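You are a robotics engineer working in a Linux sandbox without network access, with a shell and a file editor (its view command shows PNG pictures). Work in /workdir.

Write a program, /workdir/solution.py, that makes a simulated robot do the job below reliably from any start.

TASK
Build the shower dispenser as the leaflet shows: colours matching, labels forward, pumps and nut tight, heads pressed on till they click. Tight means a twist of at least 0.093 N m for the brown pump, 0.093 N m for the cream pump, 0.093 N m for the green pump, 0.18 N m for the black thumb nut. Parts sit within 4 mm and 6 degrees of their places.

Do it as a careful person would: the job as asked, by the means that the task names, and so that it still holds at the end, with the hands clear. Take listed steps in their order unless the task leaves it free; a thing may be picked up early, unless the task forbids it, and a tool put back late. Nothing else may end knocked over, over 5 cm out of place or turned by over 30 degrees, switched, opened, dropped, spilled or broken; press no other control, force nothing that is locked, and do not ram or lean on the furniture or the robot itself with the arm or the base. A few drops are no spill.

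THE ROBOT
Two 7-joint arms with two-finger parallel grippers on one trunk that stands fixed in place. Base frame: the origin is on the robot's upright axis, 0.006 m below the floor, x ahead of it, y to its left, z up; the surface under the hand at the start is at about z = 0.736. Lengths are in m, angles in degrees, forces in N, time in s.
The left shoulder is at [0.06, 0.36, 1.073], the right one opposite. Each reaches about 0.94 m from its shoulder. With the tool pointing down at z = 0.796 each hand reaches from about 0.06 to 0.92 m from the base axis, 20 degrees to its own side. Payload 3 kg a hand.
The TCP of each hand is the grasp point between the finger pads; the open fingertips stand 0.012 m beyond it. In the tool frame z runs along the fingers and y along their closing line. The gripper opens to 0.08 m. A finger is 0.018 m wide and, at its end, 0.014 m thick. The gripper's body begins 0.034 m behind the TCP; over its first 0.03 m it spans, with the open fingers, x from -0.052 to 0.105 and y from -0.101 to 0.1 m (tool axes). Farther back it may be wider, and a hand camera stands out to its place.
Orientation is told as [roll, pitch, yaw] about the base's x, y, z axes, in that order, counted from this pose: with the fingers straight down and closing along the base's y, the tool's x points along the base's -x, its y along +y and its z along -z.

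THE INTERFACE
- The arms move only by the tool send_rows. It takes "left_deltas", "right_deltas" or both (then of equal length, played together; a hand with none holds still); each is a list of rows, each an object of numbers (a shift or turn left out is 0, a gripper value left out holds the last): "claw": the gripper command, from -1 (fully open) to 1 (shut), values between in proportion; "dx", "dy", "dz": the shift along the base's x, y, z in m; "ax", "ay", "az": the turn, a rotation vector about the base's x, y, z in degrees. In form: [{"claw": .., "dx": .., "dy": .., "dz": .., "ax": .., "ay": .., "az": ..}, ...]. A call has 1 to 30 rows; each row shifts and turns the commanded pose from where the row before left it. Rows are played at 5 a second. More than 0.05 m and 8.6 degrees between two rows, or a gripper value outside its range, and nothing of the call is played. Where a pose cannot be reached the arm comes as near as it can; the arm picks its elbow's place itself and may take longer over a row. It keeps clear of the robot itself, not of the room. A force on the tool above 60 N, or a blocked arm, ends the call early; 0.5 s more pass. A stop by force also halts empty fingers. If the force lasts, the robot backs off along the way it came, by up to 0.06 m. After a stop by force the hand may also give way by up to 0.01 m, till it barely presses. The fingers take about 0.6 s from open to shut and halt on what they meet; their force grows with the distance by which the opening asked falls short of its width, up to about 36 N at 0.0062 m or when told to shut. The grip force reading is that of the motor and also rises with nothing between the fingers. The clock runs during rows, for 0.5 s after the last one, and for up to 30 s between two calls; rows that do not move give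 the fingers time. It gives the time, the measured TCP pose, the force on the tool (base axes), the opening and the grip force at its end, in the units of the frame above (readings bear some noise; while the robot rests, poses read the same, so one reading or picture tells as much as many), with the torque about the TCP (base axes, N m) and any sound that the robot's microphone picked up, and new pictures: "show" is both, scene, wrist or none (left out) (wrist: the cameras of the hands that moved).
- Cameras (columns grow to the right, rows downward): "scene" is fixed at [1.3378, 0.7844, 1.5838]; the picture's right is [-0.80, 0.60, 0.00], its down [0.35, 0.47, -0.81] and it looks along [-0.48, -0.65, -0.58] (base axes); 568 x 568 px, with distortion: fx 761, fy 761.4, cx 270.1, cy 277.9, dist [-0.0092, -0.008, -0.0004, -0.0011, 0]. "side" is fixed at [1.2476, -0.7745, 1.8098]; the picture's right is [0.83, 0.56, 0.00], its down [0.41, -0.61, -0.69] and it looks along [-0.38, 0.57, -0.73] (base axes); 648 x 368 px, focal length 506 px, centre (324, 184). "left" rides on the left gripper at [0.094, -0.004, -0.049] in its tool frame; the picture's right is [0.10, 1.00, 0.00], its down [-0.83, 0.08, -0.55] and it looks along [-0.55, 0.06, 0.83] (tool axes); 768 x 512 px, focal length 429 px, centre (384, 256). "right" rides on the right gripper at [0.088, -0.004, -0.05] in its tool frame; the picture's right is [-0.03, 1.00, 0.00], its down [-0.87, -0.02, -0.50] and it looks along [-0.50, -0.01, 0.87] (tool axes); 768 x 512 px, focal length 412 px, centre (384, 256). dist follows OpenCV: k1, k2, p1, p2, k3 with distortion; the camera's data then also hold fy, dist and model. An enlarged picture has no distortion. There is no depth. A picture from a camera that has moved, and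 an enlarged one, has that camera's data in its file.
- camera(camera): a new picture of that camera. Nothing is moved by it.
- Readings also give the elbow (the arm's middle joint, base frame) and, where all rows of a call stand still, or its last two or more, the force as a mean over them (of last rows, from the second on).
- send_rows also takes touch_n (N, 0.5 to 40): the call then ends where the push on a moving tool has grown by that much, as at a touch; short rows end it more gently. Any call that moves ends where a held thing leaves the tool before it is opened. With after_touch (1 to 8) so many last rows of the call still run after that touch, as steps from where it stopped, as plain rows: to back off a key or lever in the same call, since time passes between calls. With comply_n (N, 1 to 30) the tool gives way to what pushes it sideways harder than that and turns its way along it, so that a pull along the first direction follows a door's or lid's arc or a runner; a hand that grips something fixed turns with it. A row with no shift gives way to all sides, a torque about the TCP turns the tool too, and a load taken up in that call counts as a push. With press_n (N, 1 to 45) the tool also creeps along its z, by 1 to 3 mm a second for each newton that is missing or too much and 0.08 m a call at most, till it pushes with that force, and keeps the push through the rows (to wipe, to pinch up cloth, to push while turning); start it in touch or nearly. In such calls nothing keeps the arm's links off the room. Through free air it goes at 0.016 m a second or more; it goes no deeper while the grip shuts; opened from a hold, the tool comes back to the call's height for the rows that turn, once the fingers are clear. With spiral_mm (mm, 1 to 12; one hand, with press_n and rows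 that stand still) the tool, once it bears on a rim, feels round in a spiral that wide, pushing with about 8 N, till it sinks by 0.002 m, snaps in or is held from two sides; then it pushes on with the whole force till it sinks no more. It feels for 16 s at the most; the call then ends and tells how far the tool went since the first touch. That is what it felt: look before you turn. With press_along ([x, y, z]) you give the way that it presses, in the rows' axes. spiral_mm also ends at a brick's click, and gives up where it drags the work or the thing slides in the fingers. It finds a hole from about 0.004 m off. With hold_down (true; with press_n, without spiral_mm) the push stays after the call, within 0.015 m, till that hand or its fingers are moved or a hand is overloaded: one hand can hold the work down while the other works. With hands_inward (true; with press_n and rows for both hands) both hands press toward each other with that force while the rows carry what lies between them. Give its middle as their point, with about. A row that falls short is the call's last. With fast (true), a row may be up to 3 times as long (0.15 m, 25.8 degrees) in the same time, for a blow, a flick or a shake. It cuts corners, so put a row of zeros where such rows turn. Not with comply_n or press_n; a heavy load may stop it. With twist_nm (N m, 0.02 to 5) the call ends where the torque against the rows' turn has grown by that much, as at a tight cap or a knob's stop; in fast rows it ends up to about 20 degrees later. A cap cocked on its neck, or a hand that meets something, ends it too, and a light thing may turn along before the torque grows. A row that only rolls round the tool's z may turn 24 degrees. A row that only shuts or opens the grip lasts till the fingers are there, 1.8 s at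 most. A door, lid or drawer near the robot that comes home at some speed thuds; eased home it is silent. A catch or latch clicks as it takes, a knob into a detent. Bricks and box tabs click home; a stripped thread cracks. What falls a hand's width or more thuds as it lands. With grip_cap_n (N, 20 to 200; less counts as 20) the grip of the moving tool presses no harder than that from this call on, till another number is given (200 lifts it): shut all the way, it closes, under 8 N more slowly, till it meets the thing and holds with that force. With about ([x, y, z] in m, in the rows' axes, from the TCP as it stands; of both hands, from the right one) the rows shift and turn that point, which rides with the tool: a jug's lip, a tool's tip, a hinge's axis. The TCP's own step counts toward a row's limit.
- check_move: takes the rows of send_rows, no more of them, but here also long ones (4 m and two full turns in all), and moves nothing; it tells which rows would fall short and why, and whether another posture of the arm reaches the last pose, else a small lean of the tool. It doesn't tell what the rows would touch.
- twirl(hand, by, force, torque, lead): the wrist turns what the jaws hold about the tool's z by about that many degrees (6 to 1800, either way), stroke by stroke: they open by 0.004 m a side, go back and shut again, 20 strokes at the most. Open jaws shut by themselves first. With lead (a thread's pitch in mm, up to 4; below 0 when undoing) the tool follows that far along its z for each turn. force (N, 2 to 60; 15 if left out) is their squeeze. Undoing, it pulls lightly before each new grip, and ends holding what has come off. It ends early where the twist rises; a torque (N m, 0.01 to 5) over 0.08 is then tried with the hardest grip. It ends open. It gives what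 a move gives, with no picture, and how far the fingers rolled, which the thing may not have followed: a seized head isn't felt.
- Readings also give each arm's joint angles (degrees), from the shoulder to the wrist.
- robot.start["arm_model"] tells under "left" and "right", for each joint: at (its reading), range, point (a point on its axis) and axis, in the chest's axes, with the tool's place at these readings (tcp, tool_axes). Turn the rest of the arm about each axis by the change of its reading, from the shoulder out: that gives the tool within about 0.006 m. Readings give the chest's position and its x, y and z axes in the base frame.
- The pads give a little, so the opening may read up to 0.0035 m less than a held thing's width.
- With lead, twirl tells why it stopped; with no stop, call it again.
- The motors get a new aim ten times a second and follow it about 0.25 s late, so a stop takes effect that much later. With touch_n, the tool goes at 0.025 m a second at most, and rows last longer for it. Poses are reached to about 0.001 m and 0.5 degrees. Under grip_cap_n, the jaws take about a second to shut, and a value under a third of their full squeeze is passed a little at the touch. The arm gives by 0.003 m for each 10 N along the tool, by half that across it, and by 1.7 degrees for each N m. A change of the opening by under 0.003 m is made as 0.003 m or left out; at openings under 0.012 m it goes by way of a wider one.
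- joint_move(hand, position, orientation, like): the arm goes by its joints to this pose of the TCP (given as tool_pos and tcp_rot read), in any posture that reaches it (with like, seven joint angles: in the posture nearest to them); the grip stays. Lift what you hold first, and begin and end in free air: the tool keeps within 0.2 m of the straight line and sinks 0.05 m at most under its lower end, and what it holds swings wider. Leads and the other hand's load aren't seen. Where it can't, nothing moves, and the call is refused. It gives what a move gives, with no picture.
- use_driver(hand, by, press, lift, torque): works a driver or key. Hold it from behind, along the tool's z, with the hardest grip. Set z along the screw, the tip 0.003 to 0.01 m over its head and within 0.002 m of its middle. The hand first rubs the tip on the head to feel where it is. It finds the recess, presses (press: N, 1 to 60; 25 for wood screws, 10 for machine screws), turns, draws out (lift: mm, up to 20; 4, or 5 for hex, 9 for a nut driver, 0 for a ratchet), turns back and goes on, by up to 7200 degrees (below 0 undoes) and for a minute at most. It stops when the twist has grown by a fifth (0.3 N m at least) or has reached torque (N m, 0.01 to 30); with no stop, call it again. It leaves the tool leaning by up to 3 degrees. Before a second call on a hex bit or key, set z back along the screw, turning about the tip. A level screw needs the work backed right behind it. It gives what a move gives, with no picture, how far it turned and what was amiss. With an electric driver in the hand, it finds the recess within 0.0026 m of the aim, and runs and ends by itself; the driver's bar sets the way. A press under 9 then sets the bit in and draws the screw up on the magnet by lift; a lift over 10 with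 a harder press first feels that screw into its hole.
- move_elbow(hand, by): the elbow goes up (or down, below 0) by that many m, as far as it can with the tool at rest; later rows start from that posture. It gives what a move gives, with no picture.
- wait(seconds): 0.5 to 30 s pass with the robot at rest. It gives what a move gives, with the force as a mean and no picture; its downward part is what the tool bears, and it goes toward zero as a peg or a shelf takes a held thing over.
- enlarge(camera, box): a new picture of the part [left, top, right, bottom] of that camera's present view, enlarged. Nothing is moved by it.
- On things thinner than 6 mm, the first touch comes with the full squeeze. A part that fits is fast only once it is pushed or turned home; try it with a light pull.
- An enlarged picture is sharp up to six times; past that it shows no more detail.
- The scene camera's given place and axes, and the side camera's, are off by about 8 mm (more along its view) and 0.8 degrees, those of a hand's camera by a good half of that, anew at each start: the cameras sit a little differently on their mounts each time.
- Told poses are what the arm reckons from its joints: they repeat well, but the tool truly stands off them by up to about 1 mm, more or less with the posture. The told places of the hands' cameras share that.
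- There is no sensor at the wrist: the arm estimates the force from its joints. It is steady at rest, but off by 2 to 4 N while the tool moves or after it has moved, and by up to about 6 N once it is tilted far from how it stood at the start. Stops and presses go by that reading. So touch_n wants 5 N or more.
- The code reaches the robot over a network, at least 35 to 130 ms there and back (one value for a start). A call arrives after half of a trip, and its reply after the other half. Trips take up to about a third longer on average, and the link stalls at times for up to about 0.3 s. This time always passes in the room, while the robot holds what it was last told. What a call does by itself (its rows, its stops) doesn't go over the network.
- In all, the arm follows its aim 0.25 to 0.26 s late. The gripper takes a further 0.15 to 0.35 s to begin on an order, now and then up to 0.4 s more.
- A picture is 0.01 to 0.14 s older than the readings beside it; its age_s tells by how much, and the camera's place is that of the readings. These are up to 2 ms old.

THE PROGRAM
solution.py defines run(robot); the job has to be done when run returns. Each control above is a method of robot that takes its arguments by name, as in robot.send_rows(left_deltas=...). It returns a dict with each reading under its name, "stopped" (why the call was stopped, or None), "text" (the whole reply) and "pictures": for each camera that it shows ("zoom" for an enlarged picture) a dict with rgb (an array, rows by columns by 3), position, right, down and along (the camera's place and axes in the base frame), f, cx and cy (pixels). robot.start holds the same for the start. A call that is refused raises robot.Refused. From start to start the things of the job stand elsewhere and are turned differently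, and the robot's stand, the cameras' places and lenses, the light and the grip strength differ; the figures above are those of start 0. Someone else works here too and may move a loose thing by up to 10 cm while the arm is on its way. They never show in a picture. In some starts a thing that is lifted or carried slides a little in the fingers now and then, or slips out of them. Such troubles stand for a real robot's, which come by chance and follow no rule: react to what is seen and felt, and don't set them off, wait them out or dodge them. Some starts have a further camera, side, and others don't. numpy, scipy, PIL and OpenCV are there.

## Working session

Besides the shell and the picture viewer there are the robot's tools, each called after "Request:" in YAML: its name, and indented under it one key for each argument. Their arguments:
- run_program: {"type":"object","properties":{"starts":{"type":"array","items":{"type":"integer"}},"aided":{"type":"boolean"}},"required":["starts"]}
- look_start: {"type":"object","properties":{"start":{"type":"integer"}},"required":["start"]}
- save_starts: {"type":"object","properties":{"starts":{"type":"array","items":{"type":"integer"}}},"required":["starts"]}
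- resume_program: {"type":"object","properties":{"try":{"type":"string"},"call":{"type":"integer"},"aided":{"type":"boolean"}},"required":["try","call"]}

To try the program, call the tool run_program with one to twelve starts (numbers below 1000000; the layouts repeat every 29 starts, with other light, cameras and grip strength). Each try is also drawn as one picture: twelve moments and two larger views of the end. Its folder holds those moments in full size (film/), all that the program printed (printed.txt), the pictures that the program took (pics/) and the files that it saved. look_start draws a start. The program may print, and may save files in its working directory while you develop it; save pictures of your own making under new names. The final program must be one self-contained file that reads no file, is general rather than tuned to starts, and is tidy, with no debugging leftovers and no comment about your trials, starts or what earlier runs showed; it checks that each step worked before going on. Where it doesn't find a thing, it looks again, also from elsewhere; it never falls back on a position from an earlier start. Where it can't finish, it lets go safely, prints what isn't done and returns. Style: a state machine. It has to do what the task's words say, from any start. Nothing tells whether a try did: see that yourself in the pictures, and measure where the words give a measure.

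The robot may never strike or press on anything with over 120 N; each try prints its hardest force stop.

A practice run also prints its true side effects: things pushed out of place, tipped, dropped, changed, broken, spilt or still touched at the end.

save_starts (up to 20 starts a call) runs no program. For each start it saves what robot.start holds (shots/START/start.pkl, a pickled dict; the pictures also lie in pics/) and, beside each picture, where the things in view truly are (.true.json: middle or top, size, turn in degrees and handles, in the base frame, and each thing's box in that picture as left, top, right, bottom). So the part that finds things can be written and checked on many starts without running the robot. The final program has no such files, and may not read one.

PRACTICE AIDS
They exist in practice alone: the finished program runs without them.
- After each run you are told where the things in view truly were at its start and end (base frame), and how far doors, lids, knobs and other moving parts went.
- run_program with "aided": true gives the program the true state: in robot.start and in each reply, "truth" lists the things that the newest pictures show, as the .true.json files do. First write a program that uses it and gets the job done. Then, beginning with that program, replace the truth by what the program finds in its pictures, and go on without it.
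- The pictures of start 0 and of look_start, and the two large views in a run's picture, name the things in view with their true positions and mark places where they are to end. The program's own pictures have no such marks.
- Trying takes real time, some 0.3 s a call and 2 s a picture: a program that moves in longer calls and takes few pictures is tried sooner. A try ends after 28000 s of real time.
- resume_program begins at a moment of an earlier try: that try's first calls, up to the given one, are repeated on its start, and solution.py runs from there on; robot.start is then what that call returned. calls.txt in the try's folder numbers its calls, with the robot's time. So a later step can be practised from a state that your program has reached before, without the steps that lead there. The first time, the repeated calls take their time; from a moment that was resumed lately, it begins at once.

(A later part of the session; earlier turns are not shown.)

View /workdir/v/a.png

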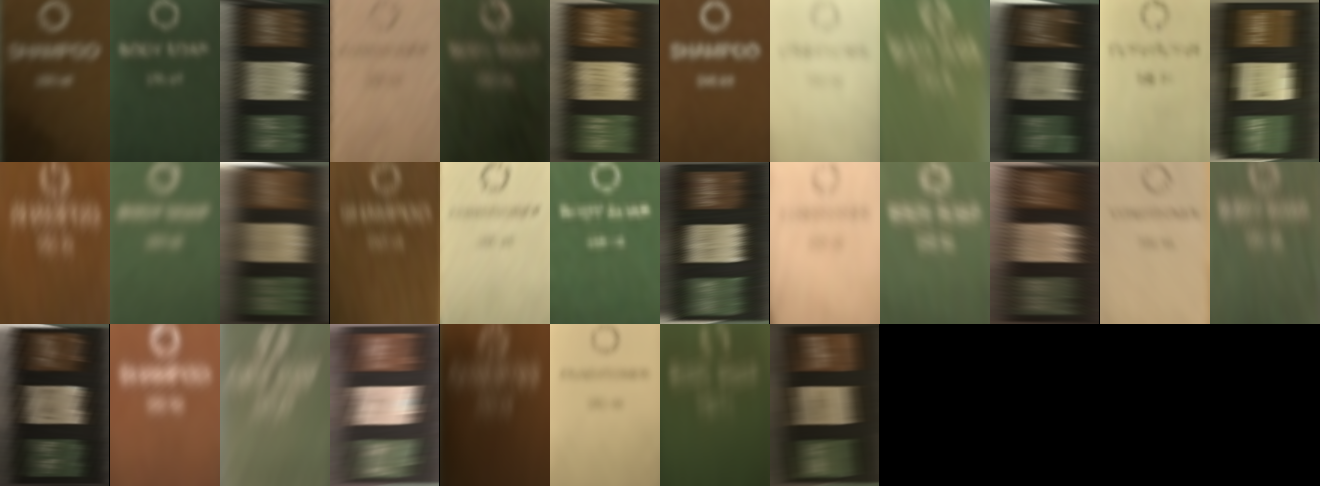

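```bash
cd /workdir && ls -la . src dev tools && wc -l src/*.py dev/*.py
```

```text
.:
total 52
drwxr-xr-x 11 agent agent 4096 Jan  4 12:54 .
drwxr-xr-x 22 root  root  4096 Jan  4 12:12 ..
drwxr-xr-x  2 agent agent 4096 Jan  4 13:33 cache
drwxr-xr-x  3 agent agent 4096 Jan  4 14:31 dev
drwxr-xr-x  2 agent agent 4096 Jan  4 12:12 pics
drwxr-xr-x 49 agent agent 4096 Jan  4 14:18 runs
drwxr-xr-x 42 agent agent 4096 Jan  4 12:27 shots
-rw-r--r--  1 agent agent 1969 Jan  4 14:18 solution.py
drwxr-xr-x  3 agent agent 4096 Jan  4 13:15 src
drwxr-xr-x  3 agent agent 4096 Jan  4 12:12 start0
drwxr-xr-x  2 agent agent 4096 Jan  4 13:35 tools
drwxr-xr-x  2 agent agent 4096 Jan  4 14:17 v

dev:
total 104
drwxr-xr-x  3 agent agent  4096 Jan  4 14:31 .
drwxr-xr-x 11 agent agent  4096 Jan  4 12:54 ..
drwxr-xr-x  2 agent agent  4096 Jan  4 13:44 __pycache__
-rw-r--r--  1 agent agent 10768 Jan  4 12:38 dims.py
-rw-r--r--  1 agent agent  4260 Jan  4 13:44 exp.py
-rw-r--r--  1 agent agent  2772 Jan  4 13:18 harness.py
-rw-r--r--  1 agent agent  2388 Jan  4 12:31 kin0.py
-rw-r--r--  1 agent agent  1271 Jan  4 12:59 sv.py
-rw-r--r--  1 agent agent   999 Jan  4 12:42 t1.py
-rw-r--r--  1 agent agent   955 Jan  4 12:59 t10.py
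-rw-r--r--  1 agent agent   956 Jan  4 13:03 t11.py
-rw-r--r--  1 agent agent  1492 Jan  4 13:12 t12.py
-rw-r--r--  1 agent agent  1028 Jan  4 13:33 t13.py
-rw-r--r--  1 agent agent  1090 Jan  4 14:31 t14.py
-rw-r--r--  1 agent agent   294 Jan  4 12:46 t2.py
-rw-r--r--  1 agent agent   698 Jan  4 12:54 t3.py
-rw-r--r--  1 agent agent   388 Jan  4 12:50 t4.py
-rw-r--r--  1 agent agent  1950 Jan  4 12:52 t5.py
-rw-r--r--  1 agent agent   672 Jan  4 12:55 t6.py
-rw-r--r--  1 agent agent   802 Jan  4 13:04 t7.py
-rw-r--r--  1 agent agent  1464 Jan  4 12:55 t8.py
-rw-r--r--  1 agent agent  1468 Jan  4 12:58 t9.py
-rw-r--r--  1 agent agent  2190 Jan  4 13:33 top.py

src:
total 112
drwxr-xr-x  3 agent agent  4096 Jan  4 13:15 .
drwxr-xr-x 11 agent agent  4096 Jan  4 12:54 ..
drwxr-xr-x  2 agent agent  4096 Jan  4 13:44 __pycache__
-rw-r--r--  1 agent agent  9820 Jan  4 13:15 a_geometry.py
-rw-r--r--  1 agent agent  5734 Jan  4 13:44 b_models.py
-rw-r--r--  1 agent agent 21724 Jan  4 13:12 c_vision.py
-rw-r--r--  1 agent agent 10177 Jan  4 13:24 d_scene.py
-rw-r--r--  1 agent agent 18138 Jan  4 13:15 e_arm.py
-rw-r--r--  1 agent agent 14571 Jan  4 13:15 f_plan.py
-rw-r--r--  1 agent agent  5064 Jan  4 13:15 g_job.py

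tools:
total 24
drwxr-xr-x  2 agent agent 4096 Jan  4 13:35 .
drwxr-xr-x 11 agent agent 4096 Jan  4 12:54 ..
-rw-r--r--  1 agent agent  708 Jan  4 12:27 common.py
-rwxr-xr-x  1 agent agent  252 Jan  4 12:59 par.sh
-rw-r--r--  1 agent agent  599 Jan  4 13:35 sheet.py
-rw-r--r--  1 agent agent 1191 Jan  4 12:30 tab.py
   250 src/a_geometry.py
   123 src/b_models.py
   399 src/c_vision.py
   189 src/d_scene.py
   343 src/e_arm.py
   266 src/f_plan.py
   101 src/g_job.py
   153 dev/dims.py
    70 dev/exp.py
    40 dev/harness.py
    43 dev/kin0.py
    28 dev/sv.py
    19 dev/t1.py
    17 dev/t10.py
    20 dev/t11.py
    25 dev/t12.py
    18 dev/t13.py
    17 dev/t14.py
     5 dev/t2.py
     6 dev/t3.py
    11 dev/t4.py
    36 dev/t5.py
    13 dev/t6.py
    11 dev/t7.py
    22 dev/t8.py
    27 dev/t9.py
    34 dev/top.py
  2286 total
```

```bash
cd /workdir && cat src/a_geometry.py src/b_models.py
```

```text
import copy
import itertools
from dataclasses import dataclass, replace
from functools import cached_property

import cv2
import numpy as np
from scipy import ndimage, special
from scipy.spatial import ConvexHull, cKDTree
from scipy.spatial.transform import Rotation

MM = 0.001
X, Y, Z = np.eye(3)
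HANDS = ("left", "right")
COLOURS = ("brown", "cream", "green")


# ---------------------------------------------------------------- poses

def unit(v):
    v = np.asarray(v, float)
    return v / np.maximum(np.linalg.norm(v, axis=-1, keepdims=True), 1e-12)


def norm(v):
    return np.linalg.norm(v, axis=-1)


def angle(a, b):
    """The angle between directions, in degrees."""
    return np.degrees(np.arccos(np.clip((unit(a) * unit(b)).sum(-1), -1, 1)))


def pose(rotation=np.eye(3), position=(0, 0, 0)):
    rotation, position = np.asarray(rotation), np.asarray(position)
    out = np.zeros(np.broadcast_shapes(rotation.shape[:-2], position.shape[:-1]) + (4, 4))
    out[..., :3, :3], out[..., :3, 3], out[..., 3, 3] = rotation, position, 1
    return out


def shift(vector):
    return pose(position=vector)


def turn(axis, degrees):
    vector = np.radians(np.asarray(degrees, float))[..., None] * unit(axis)
    return pose(Rotation.from_rotvec(vector).as_matrix())


def about(point, motion):
    """The same motion, taken about this point instead of the origin."""
    return shift(point) @ motion @ shift(-np.asarray(point))


def swing(a, b):
    """The shortest turn that takes direction a to direction b."""
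    axis = np.cross(a, b)
    return turn(axis if norm(axis) > 1e-9 else np.cross(a, [0.3, 0.5, 0.7]), angle(a, b))


def frame(z, y, position=(0, 0, 0)):
    """A pose with this z axis and its y axis as near to y as can be."""
    z, x = np.broadcast_arrays(unit(z), unit(np.cross(y, z)))
    return pose(np.stack([x, np.cross(z, x), z], -1), position)


def inverse(T):
    back = np.swapaxes(T[..., :3, :3], -1, -2)
    return pose(back, -(back @ T[..., :3, 3:])[..., 0])


def apply(T, points):
    points = np.asarray(points, float)
    if points.ndim == 1:
        return T[..., :3, :3] @ points + T[..., :3, 3]
    return points @ np.swapaxes(T[..., :3, :3], -1, -2) + T[..., None, :3, 3]


def nudged(T, step):
    """T shifted by step[:3] and turned about its own origin by the rotation vector step[3:]."""
    step = np.asarray(step)
    return pose(Rotation.from_rotvec(step[..., 3:6]).as_matrix() @ T[..., :3, :3], T[..., :3, 3] + step[..., :3])


def difference(A, B):
    """The step with which nudged() takes A to B."""
    spin = Rotation.from_matrix(B[..., :3, :3] @ np.swapaxes(A[..., :3, :3], -1, -2)).as_rotvec()
    return np.concatenate([B[..., :3, 3] - A[..., :3, 3], spin], -1)


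def line(A, B, metres, degrees):
    """Poses on the straight way from A (left out) to B, at most so far apart."""
    step = difference(A, B)
    count = int(max(norm(step[:3]) / metres, np.degrees(norm(step[3:])) / degrees)) + 1
    return nudged(A, np.linspace(0, 1, count + 1)[1:, None] * step)


def tilt(T):
    return angle(T[..., :3, 2], Z)


def heading(direction):
    return np.degrees(np.arctan2(direction[..., 1], direction[..., 0]))


def compass(degrees):
    a = np.radians(degrees)
    return np.stack([np.cos(a), np.sin(a), np.zeros_like(a)], -1)


def wrap(degrees, period=360):
    return (degrees + period / 2) % period - period / 2


# ---------------------------------------------------------------- shapes

def box(xs, ys, zs):
    return np.array(list(itertools.product(xs, ys, zs)), float)


def ring(radius, z, x=0.0, y=0.0, sides=32):
    return radius * compass(np.arange(sides) * 360 / sides) + [x, y, z]


def lathe(profile, x=0.0, y=0.0, sides=32):
    return np.vstack([ring(radius, z, x, y, sides) for radius, z in profile])


def oblong(half_x, half_y, z, radius=0.0, x=0.0, y=0.0):
    """The outline of a level rectangle with rounded corners."""
    arcs = []
    for k, (sx, sy) in enumerate([(1, 1), (-1, 1), (-1, -1), (1, -1)]):
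        arc = radius * compass(90 * k + np.linspace(0, 90, 5 if radius else 1))
        arcs.append(arc + [x + sx * (half_x - radius), y + sy * (half_y - radius), z])
    return np.vstack(arcs)


def thinned(points, grain):
    return points[np.unique(np.round(points / grain), axis=0, return_index=True)[1]]


class Shape:
    """Convex solids, given by their corners, and outlines drawn on their faces (holes, print).

    Sizes come in millimetres and are multiplied by scale. The shape keeps samples of its edges,
    to be compared with pictures, and of its skin, to keep the robot clear of it.
    """

    def __init__(self, solids, marks=(), scale=1.0, spacing=2.0, grain=2.5):
        self.solids, self.planes, self.grain = [], [], grain * MM
        self._triangles = []
        edges = []
        for corners in solids:
            edges += self._add_solid(np.asarray(corners) * MM * scale)
        for outline, normal in marks:
            outline = np.asarray(outline) * MM * scale
            edges += [(a, b, normal, normal, True) for a, b in zip(outline, np.roll(outline, 1, 0))]
        self._sample_edges(edges, spacing * MM * scale)
        self.corners = np.vstack(self.solids or self.points)
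        self.middle = (self.corners.min(0) + self.corners.max(0)) / 2
        self.radius = norm(self.corners - self.middle).max()

    def _add_solid(self, corners):
        hull = ConvexHull(corners)
        self.solids.append(corners[hull.vertices])
        self.planes.append(np.unique(hull.equations.round(6), axis=0))
        self._triangles += list(corners[hull.simplices])
        normals, edges = hull.equations[:, :3], {}
        for face, (triangle, neighbours) in enumerate(zip(hull.simplices, hull.neighbors)):
            for k, other in enumerate(neighbours):
                bend = normals[face] @ normals[other]
                if face < other and bend < 0.99999:
                    a, b = sorted((triangle[k - 1], triangle[k - 2]))
                    edges[a, b] = (corners[a], corners[b], normals[face], normals[other], bend < 0.5)
        return [edges[key] for key in sorted(edges)]

    def _sample_edges(self, edges, spacing):
        a, b, one, two, sharp = (np.array(column) for column in zip(*edges))
        counts = np.maximum(np.round(norm(b - a) / spacing), 1).astype(int)
        edge = np.repeat(np.arange(len(a)), counts)
        along = np.concatenate([(np.arange(n) + 0.5) / n for n in counts])
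        points = a[edge] + along[:, None] * (b - a)[edge]
        bare = np.ones(len(points), bool)
        for out, back in ((one[edge], two[edge]), (two[edge], one[edge])):
            probe = points + 0.2 * MM * out - 0.05 * MM * back
            for planes in self.planes:
                bare &= (probe @ planes[:, :3].T + planes[:, 3]).max(1) > 0
        edge = edge[bare]
        self.points, self.tangents, self.sharp = points[bare], unit(b - a)[edge], sharp[edge]
        self.one, self.two = one[edge], two[edge]
        self.lengths = (norm(b - a) / counts / spacing)[edge]

    @cached_property
    def skin(self):
        points = []
        for triangle in self._triangles:
            sides = norm(np.roll(triangle, 1, 0) - np.roll(triangle, 2, 0))
            tip, a, b = np.roll(triangle, -sides.argmin(), 0)
            base = np.linspace(a, b, int(1.5 * sides.min() / self.grain) + 2)
            points.append(np.linspace(base, tip, int(1.5 * sides.max() / self.grain) + 2).reshape(-1, 3))
        points = np.vstack([self.corners, self.points[self.sharp]] + points)
        return thinned(points, self.grain)

    def outline(self, eyes):
        """Which edge samples show from each eye, leaving aside what hides them."""
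        one, two = (eyes @ normals.T > (normals * self.points).sum(1) for normals in (self.one, self.two))
        return (one != two) | (self.sharp & one)

    def hides(self, points, eye, swell=0.0):
        """Which points this shape, grown by swell, hides from eye."""
        sight = eye - points
        reach = norm(sight)
        sight = sight / reach[:, None]
        hidden = np.zeros(len(points), bool)
        for corners, planes in zip(self.solids, self.planes):
            middle = corners.mean(0)
            near = ~hidden & (norm(np.cross(middle - points, sight)) < norm(corners - middle).max() + 2 * swell)
            if near.any():
                height = points[near] @ planes[:, :3].T + planes[:, 3] - swell + 0.05 * MM
                rate = sight[near] @ planes[:, :3].T + 1e-12
                crossing = -height / rate
                enter = np.where(rate < 0, crossing, 0).max(1).clip(0)
                leave = np.where(rate > 0, crossing, np.inf).min(1)
                hidden[near] = enter < np.minimum(leave, reach[near])
        return hidden


class Body:
    """A shape at a place."""

    def __init__(self, shape, place=None):
        self.shape, self.pose = shape, place

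    @property
    def middle(self):
        return apply(self.pose, self.shape.middle)

    def hides(self, points, eye, swell=0.0):
        if norm(np.cross(self.middle - eye, unit(points - eye))).min(initial=9) > self.shape.radius + swell:
            return np.zeros(len(points), bool)
        back = inverse(self.pose)
        return self.shape.hides(apply(back, points), apply(back, eye), swell)

    def clearances(self, points, most):
        """How far each point is outside the body, counted up to most; below zero inside it."""
        local, gaps = apply(inverse(self.pose), points), np.full(points.shape[:-1], most)
        for corners, planes in zip(self.shape.solids, self.shape.planes):
            near = ((local > corners.min(0) - most) & (local < corners.max(0) + most)).all(-1)
            gaps[near] = np.minimum(gaps[near], (local[near] @ planes[:, :3].T + planes[:, 3]).max(1))
        return gaps
from a_geometry import *
# ---------------------------------------------------------------- the kit

# Proportions of the kit in millimetres. Its true size, like every place, is measured anew at each start.
# The fixture (board, holder and rack) has its origin on the board under the holder's middle,
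# x along the row of pockets towards the rack, and y to the back.
BOARD_X, BOARD_Y, BOARD_DEPTH = (-347.5, 347.5), (-170.8, 110.5), 8.8
POCKETS = np.array([(x, -11.4, 7.9) for x in (-62, 0, 62)])
POCKET_RIM = 41.8
POST = np.array([0, 35.6, 104.2])
STUD_TOP = 119.7
RACK_HOLES = np.array([(238.6 + x, 49.6, 69.1) for x in (-60, 0, 60)])
BOTTLE_HALF, SHOULDER, MOUTH = 22.5, 80.1, 91.7
COLLAR_RADIUS, COLLAR, BOSS_TOP, STEM_TOP, TUBE_END = 14.86, 16.9, 25.1, 42.9, -65.8
HEAD_RADIUS, HEAD = 12.05, 18.6
NUT_RADIUS, NUT = 11.6, 15.0
PLATE_HALF, PLATE_BACK, PLATE, LIP_Y, LIP = 89.3, 60.0, 2.0, -22.2, 15.3
SEAT_HEIGHTS = {"bottle": 0.0, "pump": 81.0, "head": 112.0}
# How far above its seat a part rests before it is screwed or pressed home.
PERCH = {"bottle": 0.0, "pump": 7.0, "plate": 0.0, "nut": 9.0, "head": 6.0}


def rod(a, b, radius):
    a, b = np.array(a, float), np.array(b, float)
    return apply(frame(b - a, X, a), lathe([(radius, 0), (radius, norm(b - a))], sides=12))


def board_shape(scale):
    return Shape([box(BOARD_X, BOARD_Y, (-BOARD_DEPTH, 0))], scale=scale, spacing=8)


def bench_pieces():
    """The solids and marks of the board with its rack."""
    rack_x, rack_y, rack_z = RACK_HOLES[1]
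    across = (rack_y - 21.5, rack_y + 21.5)
    solids = [box(BOARD_X, BOARD_Y, (-BOARD_DEPTH, 0)),
              box((rack_x - 88, rack_x + 88), across, (rack_z - 7, rack_z)),
              box((rack_x - 88, rack_x - 81), across, (0, rack_z - 7)),
              box((rack_x + 81, rack_x + 88), across, (0, rack_z - 7))]
    return solids, [(ring(7.55, z, x, y, 16), Z) for x, y, z in RACK_HOLES]


def holder_pieces():
    row = POCKETS[1, 1]
    solids = [np.vstack([oblong(103, 51.2, z, 10.6) for z in (0, 6)]),
              box((-91.9, 91.9), (row - 26.6, row + 26.6), (6, POCKET_RIM)),
              lathe([(6.45, 6), (6.45, POST[2])], *POST[:2], sides=24),
              lathe([(2.6, POST[2]), (2.6, STUD_TOP - 0.8), (1.8, STUD_TOP)], *POST[:2], sides=12)]
    return solids, [(oblong(23.45, 23.45, POCKET_RIM, 0, x, y), Z) for x, y, _ in POCKETS]


def fixture_shape(scale):
    return Shape(*(a + b for a, b in zip(bench_pieces(), holder_pieces())), scale, spacing=4)


def stud_shape(scale):
    return Shape(holder_pieces()[0][-1:], [(ring(1.8, STUD_TOP, *POST[:2], 12), Z)], scale, spacing=0.7)


def bottle_shape(scale):
    profile = [(2.3, 0), (0.7, 0.7), (0, 2.3), (0, SHOULDER - 3.6), (1.05, SHOULDER - 1.05), (3.6, SHOULDER)]
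    body = np.vstack([oblong(BOTTLE_HALF - inset, BOTTLE_HALF - inset, z, 6.8 - inset) for inset, z in profile])
    return Shape([body, lathe([(10.8, SHOULDER), (10.8, MOUTH)])], [(ring(8.27, MOUTH), Z)], scale, grain=3)


def pump_shape(scale):
    return Shape([lathe([(COLLAR_RADIUS, 0), (COLLAR_RADIUS, COLLAR - 1.2), (COLLAR_RADIUS - 1.2, COLLAR)]),
                  lathe([(6.55, COLLAR), (6.55, BOSS_TOP - 0.6), (5.95, BOSS_TOP)], sides=20),
                  lathe([(3.15, BOSS_TOP), (3.15, STEM_TOP - 0.5), (2.65, STEM_TOP)], sides=12),
                  lathe([(5.65, 0), (5.65, -14.7), (2.2, -24.2)], sides=20),
                  lathe([(1.9, -24.2), (1.9, TUBE_END)], sides=12)], scale=scale)


def head_shape(scale):
    cap = lathe([(HEAD_RADIUS - inset, HEAD - drop) for inset, drop in
                 [(0, HEAD), (0, 2.65), (0.35, 1.3), (1.3, 0.35), (2.65, 0)]])
    nozzle = [rod((0, -11, 14), (0, -33.1, 13.85), 3.15), rod((0, -32.3, 14.15), (0, -36.6, 10.2), 3.15)]
    return Shape([cap] + nozzle, [(ring(3.3, 0, sides=12), -Z)], scale)


def nut_shape(scale):
    bore = [(ring(2.8, NUT, sides=12), Z), (ring(2.8, 0, sides=12), -Z)]
    return Shape([lathe([(NUT_RADIUS, 4.3), (NUT_RADIUS, NUT)]), lathe([(7.5, 0), (7.5, 4.3)])], bore, scale)


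def plate_shape(scale):
    length = (-PLATE_HALF, PLATE_HALF)
    marks = []
    for z, normal in ((PLATE, Z), (0, -Z)):
        marks += [(ring(8.55, z, x, sides=20), normal) for x in POCKETS[:, 0]]
        marks.append((ring(3.63, z, 0, POST[1] - POCKETS[1, 1], 12), normal))
    return Shape([box(length, (LIP_Y + 1, PLATE_BACK), (0, PLATE)), box(length, (LIP_Y - 1, LIP_Y + 1), (0, LIP))],
                 marks, scale, spacing=3, grain=3)


def leaflet_shape(scale):
    profile = ((-87, 2), (-84, 0), (47, 250), (50, 248.5), (92, 0))
    return Shape([[(x, y, z) for x in (-195.5, 195.5) for y, z in profile]], scale=scale, spacing=8, grain=5)


def basket_shape(half_x, half_y, height):
    return Shape([np.vstack([oblong(half_x, half_y, z, 15) for z in (0, height)])], spacing=8, grain=5)


PART_SHAPES = {"plate": plate_shape, "bottle": bottle_shape, "pump": pump_shape, "nut": nut_shape,
               "head": head_shape}


def gripper_shape(width):
    """The fingers, for what they hide in their own camera's pictures."""
    solids = []
    for side in (-1, 1):
        pad = box((-9, 9), (0, 14.5), (-6, 12))
        link = np.vstack([box((-9, 9), (7, 14.5), [-6]), box((-10.5, 10.5), (10, 24.5), (-23, -34))])
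        solids += [(corners + [0, width / MM / 2, 0]) * [1, side, 1] for corners in (pad, link)]
    return Shape(solids)


def fingertip_shape(width):
    """The lines on the fingertips by which a hand's camera is calibrated."""
    lines = [((9.65, -4), (9.65, 7)), ((14.6, -4), (14.6, 7)), ((3, 9.9), (13, 9.9))]
    return Shape([], [([(8.75, side * (width / MM / 2 + y), z) for y, z in ends], X)
                      for ends in lines for side in (-1, 1)], spacing=1)
```

```bash
cd /workdir && cat src/c_vision.py
```

```text
from b_models import *
# ---------------------------------------------------------------- pictures

class Mount:
    """What is known of one camera: the correction of its told place, and how it shows the board and the table."""

    def __init__(self):
        self.pose, self.board, self.wood = np.eye(4), np.log([110, 125, 110]), np.array([0.4, 0.24, -0.2])


class View:
    """A picture with its camera."""

    def __init__(self, picture, mount=None, tool=None, width=None):
        self.rgb, self.f = np.ascontiguousarray(picture["rgb"]), picture["f"]
        self.centre = np.array([picture["cx"], picture["cy"]]) - 0.5
        self.size = np.array(self.rgb.shape[1::-1])
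        axes = np.array([picture["right"], picture["down"], picture["along"]]).T
        self.told = pose(Rotation.from_matrix(axes).as_matrix(), picture["position"])
        self.mount, self.slack, self.tool, self.width = mount or Mount(), np.zeros(6), tool, width
        self.blinds = [] if tool is None else [Body(gripper_shape(width), tool)]

    @cached_property
    def smooth(self):
        return cv2.GaussianBlur(self.rgb.astype(np.float32), (0, 0), 0.8)

    @property
    def pose(self):
        return nudged(self.told @ self.mount.pose, self.slack)

    @property
    def eye(self):
        return self.pose[:3, 3]

    def project(self, points):
        """Pixels and depths of points."""
        place = self.pose
        local = (points - place[:3, 3]) @ place[:3, :3]
        return self.centre + self.f * local[..., :2] / np.maximum(local[..., 2:], 1e-3), local[..., 2]

    def within(self, pixels, border=4):
        return ((pixels > border) & (pixels < self.size - 1 - border)).all(-1)

    def sees(self, points, bodies=(), swell=1 * MM):
        seen, eye = self.within(self.project(points)[0]), self.eye
        for body, margin in [(b, 3 * MM) for b in self.blinds] + [(b, swell) for b in bodies]:
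            seen[seen] = ~body.hides(points[seen], eye, margin)
        return seen

    def colours(self, points):
        return sample(self.smooth, self.project(points)[0])

    def balance(self, board, wood):
        """Takes the colours at these points of the board and of the table as the measure of all others."""
        if len(board) > 20:
            self.mount.board = np.median(np.log(self.colours(board) + 8), axis=0)
        self.board = self.mount.board
        if len(board) > 20 and len(wood) > 20:
            self.mount.wood = np.median(self.hues(wood), axis=1)
        self.wood = self.mount.wood

    def hues(self, points):
        """Light, redness and blueness at these points, as logarithms against the board's."""
        red, green, blue = np.moveaxis(np.log(self.colours(points) + 8) - self.board, -1, 0)
        return (red + green + blue) / 3, red - green, blue - green

    def shows(self, colour, points):
        """How likely it is that this colour is what shows at each point."""
        (light, red, blue), (wood_light, wood_red, wood_blue) = self.hues(points), self.wood
        margins = {"green": (-0.08 - red - blue, 0.05 - red, 0.02 - blue),
                   "brown": (red - max(0.2, wood_red - 0.03), (wood_light - 0.15 - light) / 3),
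                   "cream": ((light - 0.1) / 3, 0.55 * (wood_red - wood_blue) + 0.04 - red + blue, red + blue - 0.03),
                   "black": ((-0.12 - light) / 3, red + blue - 0.08, blue + 0.05),
                   "steel": (red + blue - 0.07, blue + 0.04, red - 0.02),
                   "blue": (blue - 0.08, 0.04 - red)}[colour]
        return special.expit(np.array(margins) / 0.02).prod(0)

    def fingertips(self):
        """The trace of the camera's own fingertips, which does not depend on where the arm stands."""
        rigid = copy.copy(self)
        rigid.slack, rigid.blinds = np.zeros(6), []
        return traces(Body(fingertip_shape(self.width), self.tool), [rigid])

    @cached_property
    def edge_distances(self):
        """For eight directions, the distance from each pixel to an edge that runs that way, in quarter pixels."""
        roots = 2 * np.sqrt(cv2.GaussianBlur(self.smooth, (0, 0), 0.7) + 15)
        grey = unit(roots)
        slopes = [cv2.Sobel(roots, -1, *order, scale=0.25) for order in ((1, 0), (0, 1))]
        gx, gy = (2.4 * g - 1.4 * grey * (g * grey).sum(-1, keepdims=True) for g in slopes)
        double = ((gx + 1j * gy) ** 2).mean(-1)
        slope = 100 * np.sqrt(double)
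        edges = cv2.Canny(slope.real.astype(np.int16), slope.imag.astype(np.int16), 35, 75, L2gradient=True) > 0
        way = np.angle(-double, deg=True) / 2
        maps = [cv2.distanceTransform(np.uint8(~edges | (np.abs(wrap(way - 22.5 * k, 180)) > 24)), cv2.DIST_L2, 3)
                for k in range(8)]
        return np.uint8(np.minimum(maps, 63) * 4)

    def edges(self, pixels, normals, reach):
        """Offsets along the normals to the likeliest edge within reach pixels, and how clear each is (0 to 1)."""
        steps = np.arange(-np.ceil(reach) - 2, np.ceil(reach) + 2.5)
        aside = np.array([-1.5, 0, 1.5])[:, None, None, None] * (normals[:, ::-1] * [1, -1])[:, None]
        strips = sample(self.smooth, pixels[:, None] + steps[:, None] * normals[:, None] + aside)
        middle = strips.mean(0)
        across = contrast(middle[:, 2:], middle[:, :-2])
        sideways = contrast(strips[0], strips[2])[:, 2:-2] / 1.5
        before, here, after = across[:, :-2], across[:, 1:-1], across[:, 2:]
        strength = here / np.sqrt(middle[:, 2:-2].mean(-1) + 15)
        clear = ((here >= before) & (here > after) & (here > 1.7 * sideways)) * strength ** 2 / (strength ** 2 + 0.4)
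        best = (clear * (1 + 0.1 * np.log1p(strength)) * np.exp(-(steps[2:-2] / reach) ** 2)).argmax(1)
        a, b, c, clear = (values[np.arange(len(best)), best] for values in (before, here, after, clear))
        return steps[best + 2] + np.clip(0.5 * (a - c) / np.minimum(a - 2 * b + c, -1e-6), -0.5, 0.5), clear


def sample(image, pixels):
    flat = np.clip(pixels, -9999, 9999).reshape(-1, 2).astype(np.float32)
    padded = np.vstack([flat, np.zeros((256 - len(flat) % 256, 2), np.float32)]).reshape(-1, 256, 2)
    values = cv2.remap(image, padded, None, cv2.INTER_LINEAR, borderMode=cv2.BORDER_REPLICATE)
    return values.reshape((-1,) + image.shape[2:])[:len(flat)].reshape(pixels.shape[:-1] + image.shape[2:])


def contrast(a, b):
    """How much two colours differ; a change of hue counts for more than a change of light."""
    change, grey = a - b, a + b + 1
    light = np.einsum("...k,...k", change, grey) ** 2 / np.einsum("...k,...k", grey, grey)
    return np.sqrt(np.maximum(light + 6 * (np.einsum("...k,...k", change, change) - light), 0) / 3)


class Trace:
    """The edges of a body that a view should show."""

    def __init__(self, body, view, others=(), most=400):
        self.body, self.view = body, view
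        shape, eye = body.shape, apply(inverse(body.pose), view.eye)
        index = np.flatnonzero(shape.outline(eye))
        index = index[view.within(view.project(apply(body.pose, shape.points[index]))[0])]
        stride = len(index) // most + 1
        index = index[::stride]
        index = index[~shape.hides(shape.points[index], eye)]
        self.index = index[view.sees(apply(body.pose, shape.points[index]), [b for b in others if b is not body])]
        sight = unit(eye - shape.points[self.index])
        self.lengths = shape.lengths[self.index] * norm(np.cross(shape.tangents[self.index], sight))

    def match(self, reach, growth=1.0):
        """Seeks each edge within reach metres of where it should be."""
        body, view = self.body, self.view
        self.points = apply(body.pose, body.shape.points[self.index] * growth)
        self.pixels, depths = view.project(self.points)
        ahead = view.project(self.points + 1e-4 * body.shape.tangents[self.index] @ body.pose[:3, :3].T)[0]
        self.normals = unit(ahead - self.pixels)[:, ::-1] * [1, -1]
        self.reach = float(np.clip(reach * view.f / np.median(depths), 1.5, 40))
        self.offsets, self.clear = view.edges(self.pixels, self.normals, self.reach)
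        spread = 0.35 * self.reach
        self.weights = self.lengths * self.clear / (1 + (self.offsets / spread) ** 2) / (spread + 0.5) ** 2
        slant = ((self.pixels - view.centre) * self.normals).sum(1) / view.f
        self.slopes = np.c_[self.normals, -slant] * (view.f / depths[:, None]) @ view.pose[:3, :3].T
        return self

    def rates(self, origin):
        """Pixels of offset for each unit of a shift, and of a turn about origin."""
        return np.c_[self.slopes, np.cross(self.points - origin, self.slopes)]

    @property
    def hits(self):
        return self.clear * np.exp(-(self.offsets / (0.75 * self.reach)) ** 2)


def traces(body, views, others=(), most=400):
    return [trace for trace in (Trace(body, view, others, most) for view in views) if len(trace.index) > 5]


def agreement(body, views, others=(), reach=1.5 * MM):
    """The share of the body's edges that the views confirm."""
    matched = [trace.match(reach) for trace in traces(body, views, others)]
    return sum(t.hits @ t.lengths for t in matched) / (sum(t.lengths.sum() for t in matched) + 5)


def likeness(shape, poses, moves, views, others=(), blur=3 * MM):
    """A quick guess of agreement() for each of many poses near one place, after each of these moves."""
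    centre = apply(poses, shape.middle).mean(0)
    falloff = np.arange(256, dtype=np.float32) / 4
    hits, total = np.zeros((len(poses), len(moves))), np.full(len(poses), 1e-6)
    for view in views:
        middle, depth = view.project(centre)
        if depth < 0.03 or not view.within(middle, -shape.radius * view.f / depth):
            continue
        eyes = apply(inverse(poses), view.eye)
        weights = shape.outline(eyes) * shape.lengths * np.sqrt(1.001 - (unit(eyes) @ shape.tangents.T) ** 2)
        sums, count = weights.sum(1), 64
        marks = (np.cumsum(sums) - sums)[:, None] + sums[:, None] * (np.arange(count) + 0.5) / count
        index = np.searchsorted(np.cumsum(weights), marks) % weights.shape[1]
        points = apply(poses, shape.points[index])
        pixels = view.project(points)[0]
        ahead = view.project(apply(poses, (shape.points + 1e-4 * shape.tangents)[index]))[0]
        way = np.round(heading(ahead - pixels) / 22.5).astype(np.int32) % 8
        seen = view.sees(points.reshape(-1, 3), others).reshape(index.shape).astype(np.float32)
        spots = pixels.round().astype(np.int32) @ np.int32([1, view.size[0]]) + way * np.int32(view.size.prod())
        steps = (view.project(centre + moves)[0] - middle).round().astype(np.int32) @ np.int32([1, view.size[0]])
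        near = np.exp(-(falloff * np.float32(depth / (blur * view.f))) ** 2)
        found = near[view.edge_distances.take(spots[..., None] + steps, mode="clip")]
        hits += (seen[:, None] @ found)[:, 0]
        total += seen.sum(1)
    return hits / (0.7 * total + 0.3 * total.max() + 5)[:, None]


FREE = (0.01, 0.01, 0.01, 0.3, 0.3, 0.3)
LEVEL = (0.01, 0.01, 1e-6, 1e-6, 1e-6, 0.3)


def fit(body, views, reaches, others=(), freedom=FREE, axes=np.eye(3), stretch=None):
    """Moves a body till its edges lie on those of the views.

    reaches: how far edges are sought (mm), round by round. freedom: how far it is likely to be off, along and
    about the axes. stretch: rows that tell along which of its own axes it may also grow; gives that growth.
    """
    first, growth = body.pose, np.ones(3)
    stretch = np.zeros((0, 3)) if stretch is None else np.array(stretch, float)
    both = np.kron(np.eye(2), axes)
    prior = np.eye(6 + len(stretch)) * 400
    prior[:6, :6] = both @ np.diag(np.array(freedom) ** -2.0) @ both.T
    for reach in reaches:
        shown = traces(body, views, others)
        for _ in range(2):
            normal, pull = prior.copy(), prior[:, :6] @ difference(body.pose, first)
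            for trace in shown:
                trace.match(reach * MM, growth)
                swelling = (trace.slopes @ body.pose[:3, :3] * body.shape.points[trace.index]) @ stretch.T
                rates = np.c_[trace.rates(body.pose[:3, 3]), swelling]
                normal += rates.T @ (rates * trace.weights[:, None])
                pull += rates.T @ (trace.weights * trace.offsets)
            step = np.linalg.solve(normal, pull)
            body.pose, growth = nudged(body.pose, step), growth + step[6:] @ stretch
    return growth


# ---------------------------------------------------------------- the fixture

TABLE_HEIGHT = 0.736
SLACK = np.array([0.5 * MM] * 3 + [0.001] * 3)


def find_board(views):
    """A rough pose of the work board: the large oblong that is greener and darker than the wood round it."""
    cell = 0.008
    xs, ys = np.arange(0.1, 1.3, cell), np.arange(-1.0, 1.0, cell)
    floor = np.stack(np.meshgrid(xs, ys, [TABLE_HEIGHT], indexing="ij"), -1)[:, :, 0]
    votes, counts = np.zeros((2,) + floor.shape[:2], np.float32)
    for view in views:
        pixels = view.project(floor)[0]
        seen = view.within(pixels)
        colour = np.log(sample(cv2.blur(view.smooth, (5, 5)), pixels) + 4)
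        green, light = colour[..., 1] - colour[..., 0], colour[..., 0]
        if seen.sum() > 500:
            wood = seen & (light >= np.percentile(light[seen], 60))
            green, light = green - np.median(green[wood]), light - np.median(light[wood])
            votes += seen * np.where((green > 0.07) & (light < -0.25) & (light > -1.4), 1, -1)
            counts += seen
    votes /= np.maximum(counts, 1)
    patch = np.stack(np.meshgrid(*[np.arange(-55, 56) * cell] * 2, [0], indexing="ij"), -1)[:, :, 0]
    half = np.array([np.ptp(BOARD_X), np.ptp(BOARD_Y)]) * MM / 2
    best = (-np.inf, None)
    for yaw in range(0, 180, 2):
        outside = (np.abs(patch @ turn(Z, yaw)[:3, :2]) - half).max(-1)
        mask = (outside < 0) * 1.0 - ((outside > 0.01) & (outside < 0.06))
        score = cv2.filter2D(votes, -1, (mask / np.abs(mask).sum()).astype(np.float32), borderType=cv2.BORDER_CONSTANT)
        if score.max() > best[0]:
            best = (score.max(), shift(floor.reshape(-1, 3)[score.argmax()]) @ turn(Z, yaw))
    return best[1] if best[0] > 0.25 else None


def calibrate(fixture, views, tips, reaches, others=()):
    """Fits the places of the cameras and, given fingertips to go by, the fixture's pose and size. Gives its growth."""
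    mounts = list({id(view.mount): view.mount for view in views}.values())
    growth = 1.0
    for reach in reaches:
        shown = traces(fixture, views, others, 900)
        slack = SLACK if reach < 4 else SLACK / 100
        spreads = np.concatenate([[0.02, 0.02, 0.02, 1e-7, 1e-7, 0.1, 0.05] if tips else [1e-7] * 7]
                                 + [[0.004] * 3 + [0.01] * 3] * len(mounts) + [slack] * len(shown))
        for _ in range(2):
            normal = np.diag(spreads ** -2.0)
            pull = -normal @ np.concatenate([np.zeros(7)] + [difference(np.eye(4), m.pose) for m in mounts]
                                            + [trace.view.slack for trace in shown])
            for k, trace in enumerate(shown):
                trace.match(reach * MM, growth)
                camera, origin = trace.view.pose, fixture.pose[:3, 3]
                own = -trace.rates(camera[:3, 3])
                rates = np.c_[trace.rates(origin), (trace.slopes * (trace.points - origin)).sum(1),
                              own @ np.kron(np.eye(2), camera[:3, :3]), own]
                at = np.r_[0:7, 7 + 6 * mounts.index(trace.view.mount) + np.arange(6),
                           7 + 6 * (len(mounts) + k) + np.arange(6)]
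                normal[np.ix_(at, at)] += rates.T @ (rates * trace.weights[:, None])
                pull[at] += rates.T @ (trace.weights * trace.offsets)
            for trace in tips:
                camera = trace.match(MM).view.pose
                rates = -trace.rates(camera[:3, 3]) @ np.kron(np.eye(2), camera[:3, :3])
                at = 7 + 6 * mounts.index(trace.view.mount) + np.arange(6)
                normal[np.ix_(at, at)] += rates.T @ (rates * trace.weights[:, None])
                pull[at] += rates.T @ (trace.weights * trace.offsets)
            step = np.linalg.solve(normal, pull)
            fixture.pose, growth = nudged(fixture.pose, step), growth * (1 + step[6])
            steps = step[7:].reshape(-1, 6)
            for mount, move in zip(mounts, steps):
                mount.pose = mount.pose @ nudged(np.eye(4), move)
            for trace, move in zip(shown, steps[len(mounts):]):
                trace.view.slack = trace.view.slack + move
    return growth


def seat_camera(tips):
    """Shifts a hand's camera till it sees its own fingertips where they are."""
    body, mount = tips[0].body, tips[0].view.mount
    mount.pose = np.eye(4)
    depths, moves = box([0], [0], np.arange(-18, 19) * MM), box(*[np.arange(-14, 14, 0.5) * MM] * 2, [0])
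    score = -(norm(depths[:, None] + moves) / 0.04) ** 2 * len(tips)
    for trace in tips:
        axes = trace.view.pose[:3, :3].T
        score += likeness(body.shape, shift(depths @ axes) @ trace.body.pose, moves @ axes, [trace.view], blur=0.6 * MM)
    depth, move = np.unravel_index(score.argmax(), score.shape)
    mount.pose = shift(-depths[depth] - moves[move])


def find_fixture(rough, views):
    """The fixture and the kit's scale, or None. This calibrates the cameras of the views."""
    tips = [trace for view in views for trace in view.fingertips()]
    for least, scale in itertools.product((0.68, 0.55), (1.0, 1.06, 0.95)):
        for view in views:
            view.slack = np.zeros(6)
        for mount in {trace.view.mount for trace in tips}:
            seat_camera([trace for trace in tips if trace.view.mount is mount])
        board = Body(board_shape(scale), rough @ shift([0, -np.mean(BOARD_Y) * MM, 0]))
        for reaches in ((35, 25, 18), (15, 12, 8, 5)):
            scale *= calibrate(board, views, tips, reaches)
            board.shape = board_shape(scale)
        shape = fixture_shape(scale)
        ways = [Body(shape, about(board.middle, turn(Z, yaw)) @ board.pose) for yaw in (0, 180)]
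        fixture = max(ways, key=lambda body: agreement(body, views, reach=5 * MM))
        for reaches in ((8, 6, 4), (3, 2, 1.2)):
            scale *= calibrate(fixture, views, tips, reaches)
            fixture.shape = fixture_shape(scale)
        if agreement(fixture, views) > least:
            return fixture, scale
    return None


# ---------------------------------------------------------------- the things round the board

def edge_support(starts, ends, views):
    """How well the views show a straight edge between each of these pairs of points."""
    points = np.linspace(*np.broadcast_arrays(starts, ends), 24)
    hits = total = 0
    for view in views:
        pixels = view.project(points)[0]
        seen = view.within(pixels)
        way = np.round(heading(pixels[-1] - pixels[0]) / 22.5).astype(int) % 8
        column, row = np.moveaxis(np.clip(pixels.round(), 0, view.size - 1).astype(int), -1, 0)
        hits = hits + (seen * np.exp(-(view.edge_distances[way, row, column] / 8) ** 2)).sum(0)
        total = total + seen.sum(0)
    return hits / (total + 20)


def find_leaflet(table, views):
    """The leaflet on its stand behind the board. table is the fixture's frame, lowered to the table's top."""
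    places = table @ shift(box([0], np.arange(0.125, 0.3, 0.002), [0]))[:, None] @ turn(Z, np.arange(-15, 15, 0.5))
    support = edge_support(apply(places, -0.17 * X), apply(places, 0.17 * X), views)
    foot = places[np.unravel_index(support.argmax(), support.shape)]
    ends = []
    for side in (-1, 1):
        corners = box(side * np.arange(0.08, 0.36, 0.001), [0], [0])
        support = edge_support(apply(foot, corners), apply(foot, corners + [0, 0.11, 0.204]), views)
        ends.append(corners[np.flatnonzero(support > 0.55 * support.max())[-1], 0] - side * 1.5 * MM)
    scale = (ends[1] - ends[0]) / 0.391
    leaflet = Body(leaflet_shape(scale), foot @ shift([np.mean(ends), 0.086 * scale, 0]))
    leaflet.shape = leaflet_shape(scale * fit(leaflet, views, (4, 3), freedom=LEVEL, stretch=[[1, 1, 1]])[0])
    return leaflet if 0.85 < scale < 1.35 else None


def find_basket(table, views):
    """The basket, by its rim round the blue cloth in it."""
    cells = box(np.arange(-0.9, 0.9, 0.01), np.arange(-0.4, 0.4, 0.01), [0.04])
    blue = np.zeros(len(cells))
    for view in (view for view in views if view.tool is not None):
        blue += view.sees(apply(table, cells)) * (view.shows("blue", apply(table, cells)) - 0.5)
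    if (blue > 0).sum() < 30:
        return None
    cloth = np.median(cells[blue > 0], axis=0) * [1, 1, 0]
    offsets, heights, best = np.arange(0.08, 0.2, 0.0015), np.arange(0.072, 0.105, 0.002), (0, None)
    for yaw in np.arange(-10, 11):
        place = table @ shift(cloth) @ turn(Z, yaw)
        sides, middles = place @ turn(Z, [0, 90, 180, 270]), box(offsets, [0], heights)
        support = edge_support(apply(sides, middles - 0.08 * Y), apply(sides, middles + 0.08 * Y), views)
        likely = np.abs(offsets - np.array([0.12, 0.155, 0.12, 0.155])[:, None]) < 0.04
        support = (support.reshape(4, len(offsets), -1) + 0.3 * offsets[:, None]) * likely[..., None]
        score = support.max(1).sum(0)
        if score.max() > best[0]:
            east, north, west, south = offsets[support[..., score.argmax()].argmax(1)] + 2 * MM
            shape = basket_shape((east + west) / 2 / MM, (north + south) / 2 / MM, heights[score.argmax()] / MM + 1)
            best = (score.max(), Body(shape, place @ shift([(east - west) / 2, (north - south) / 2, 0])))
    return best[1]
```

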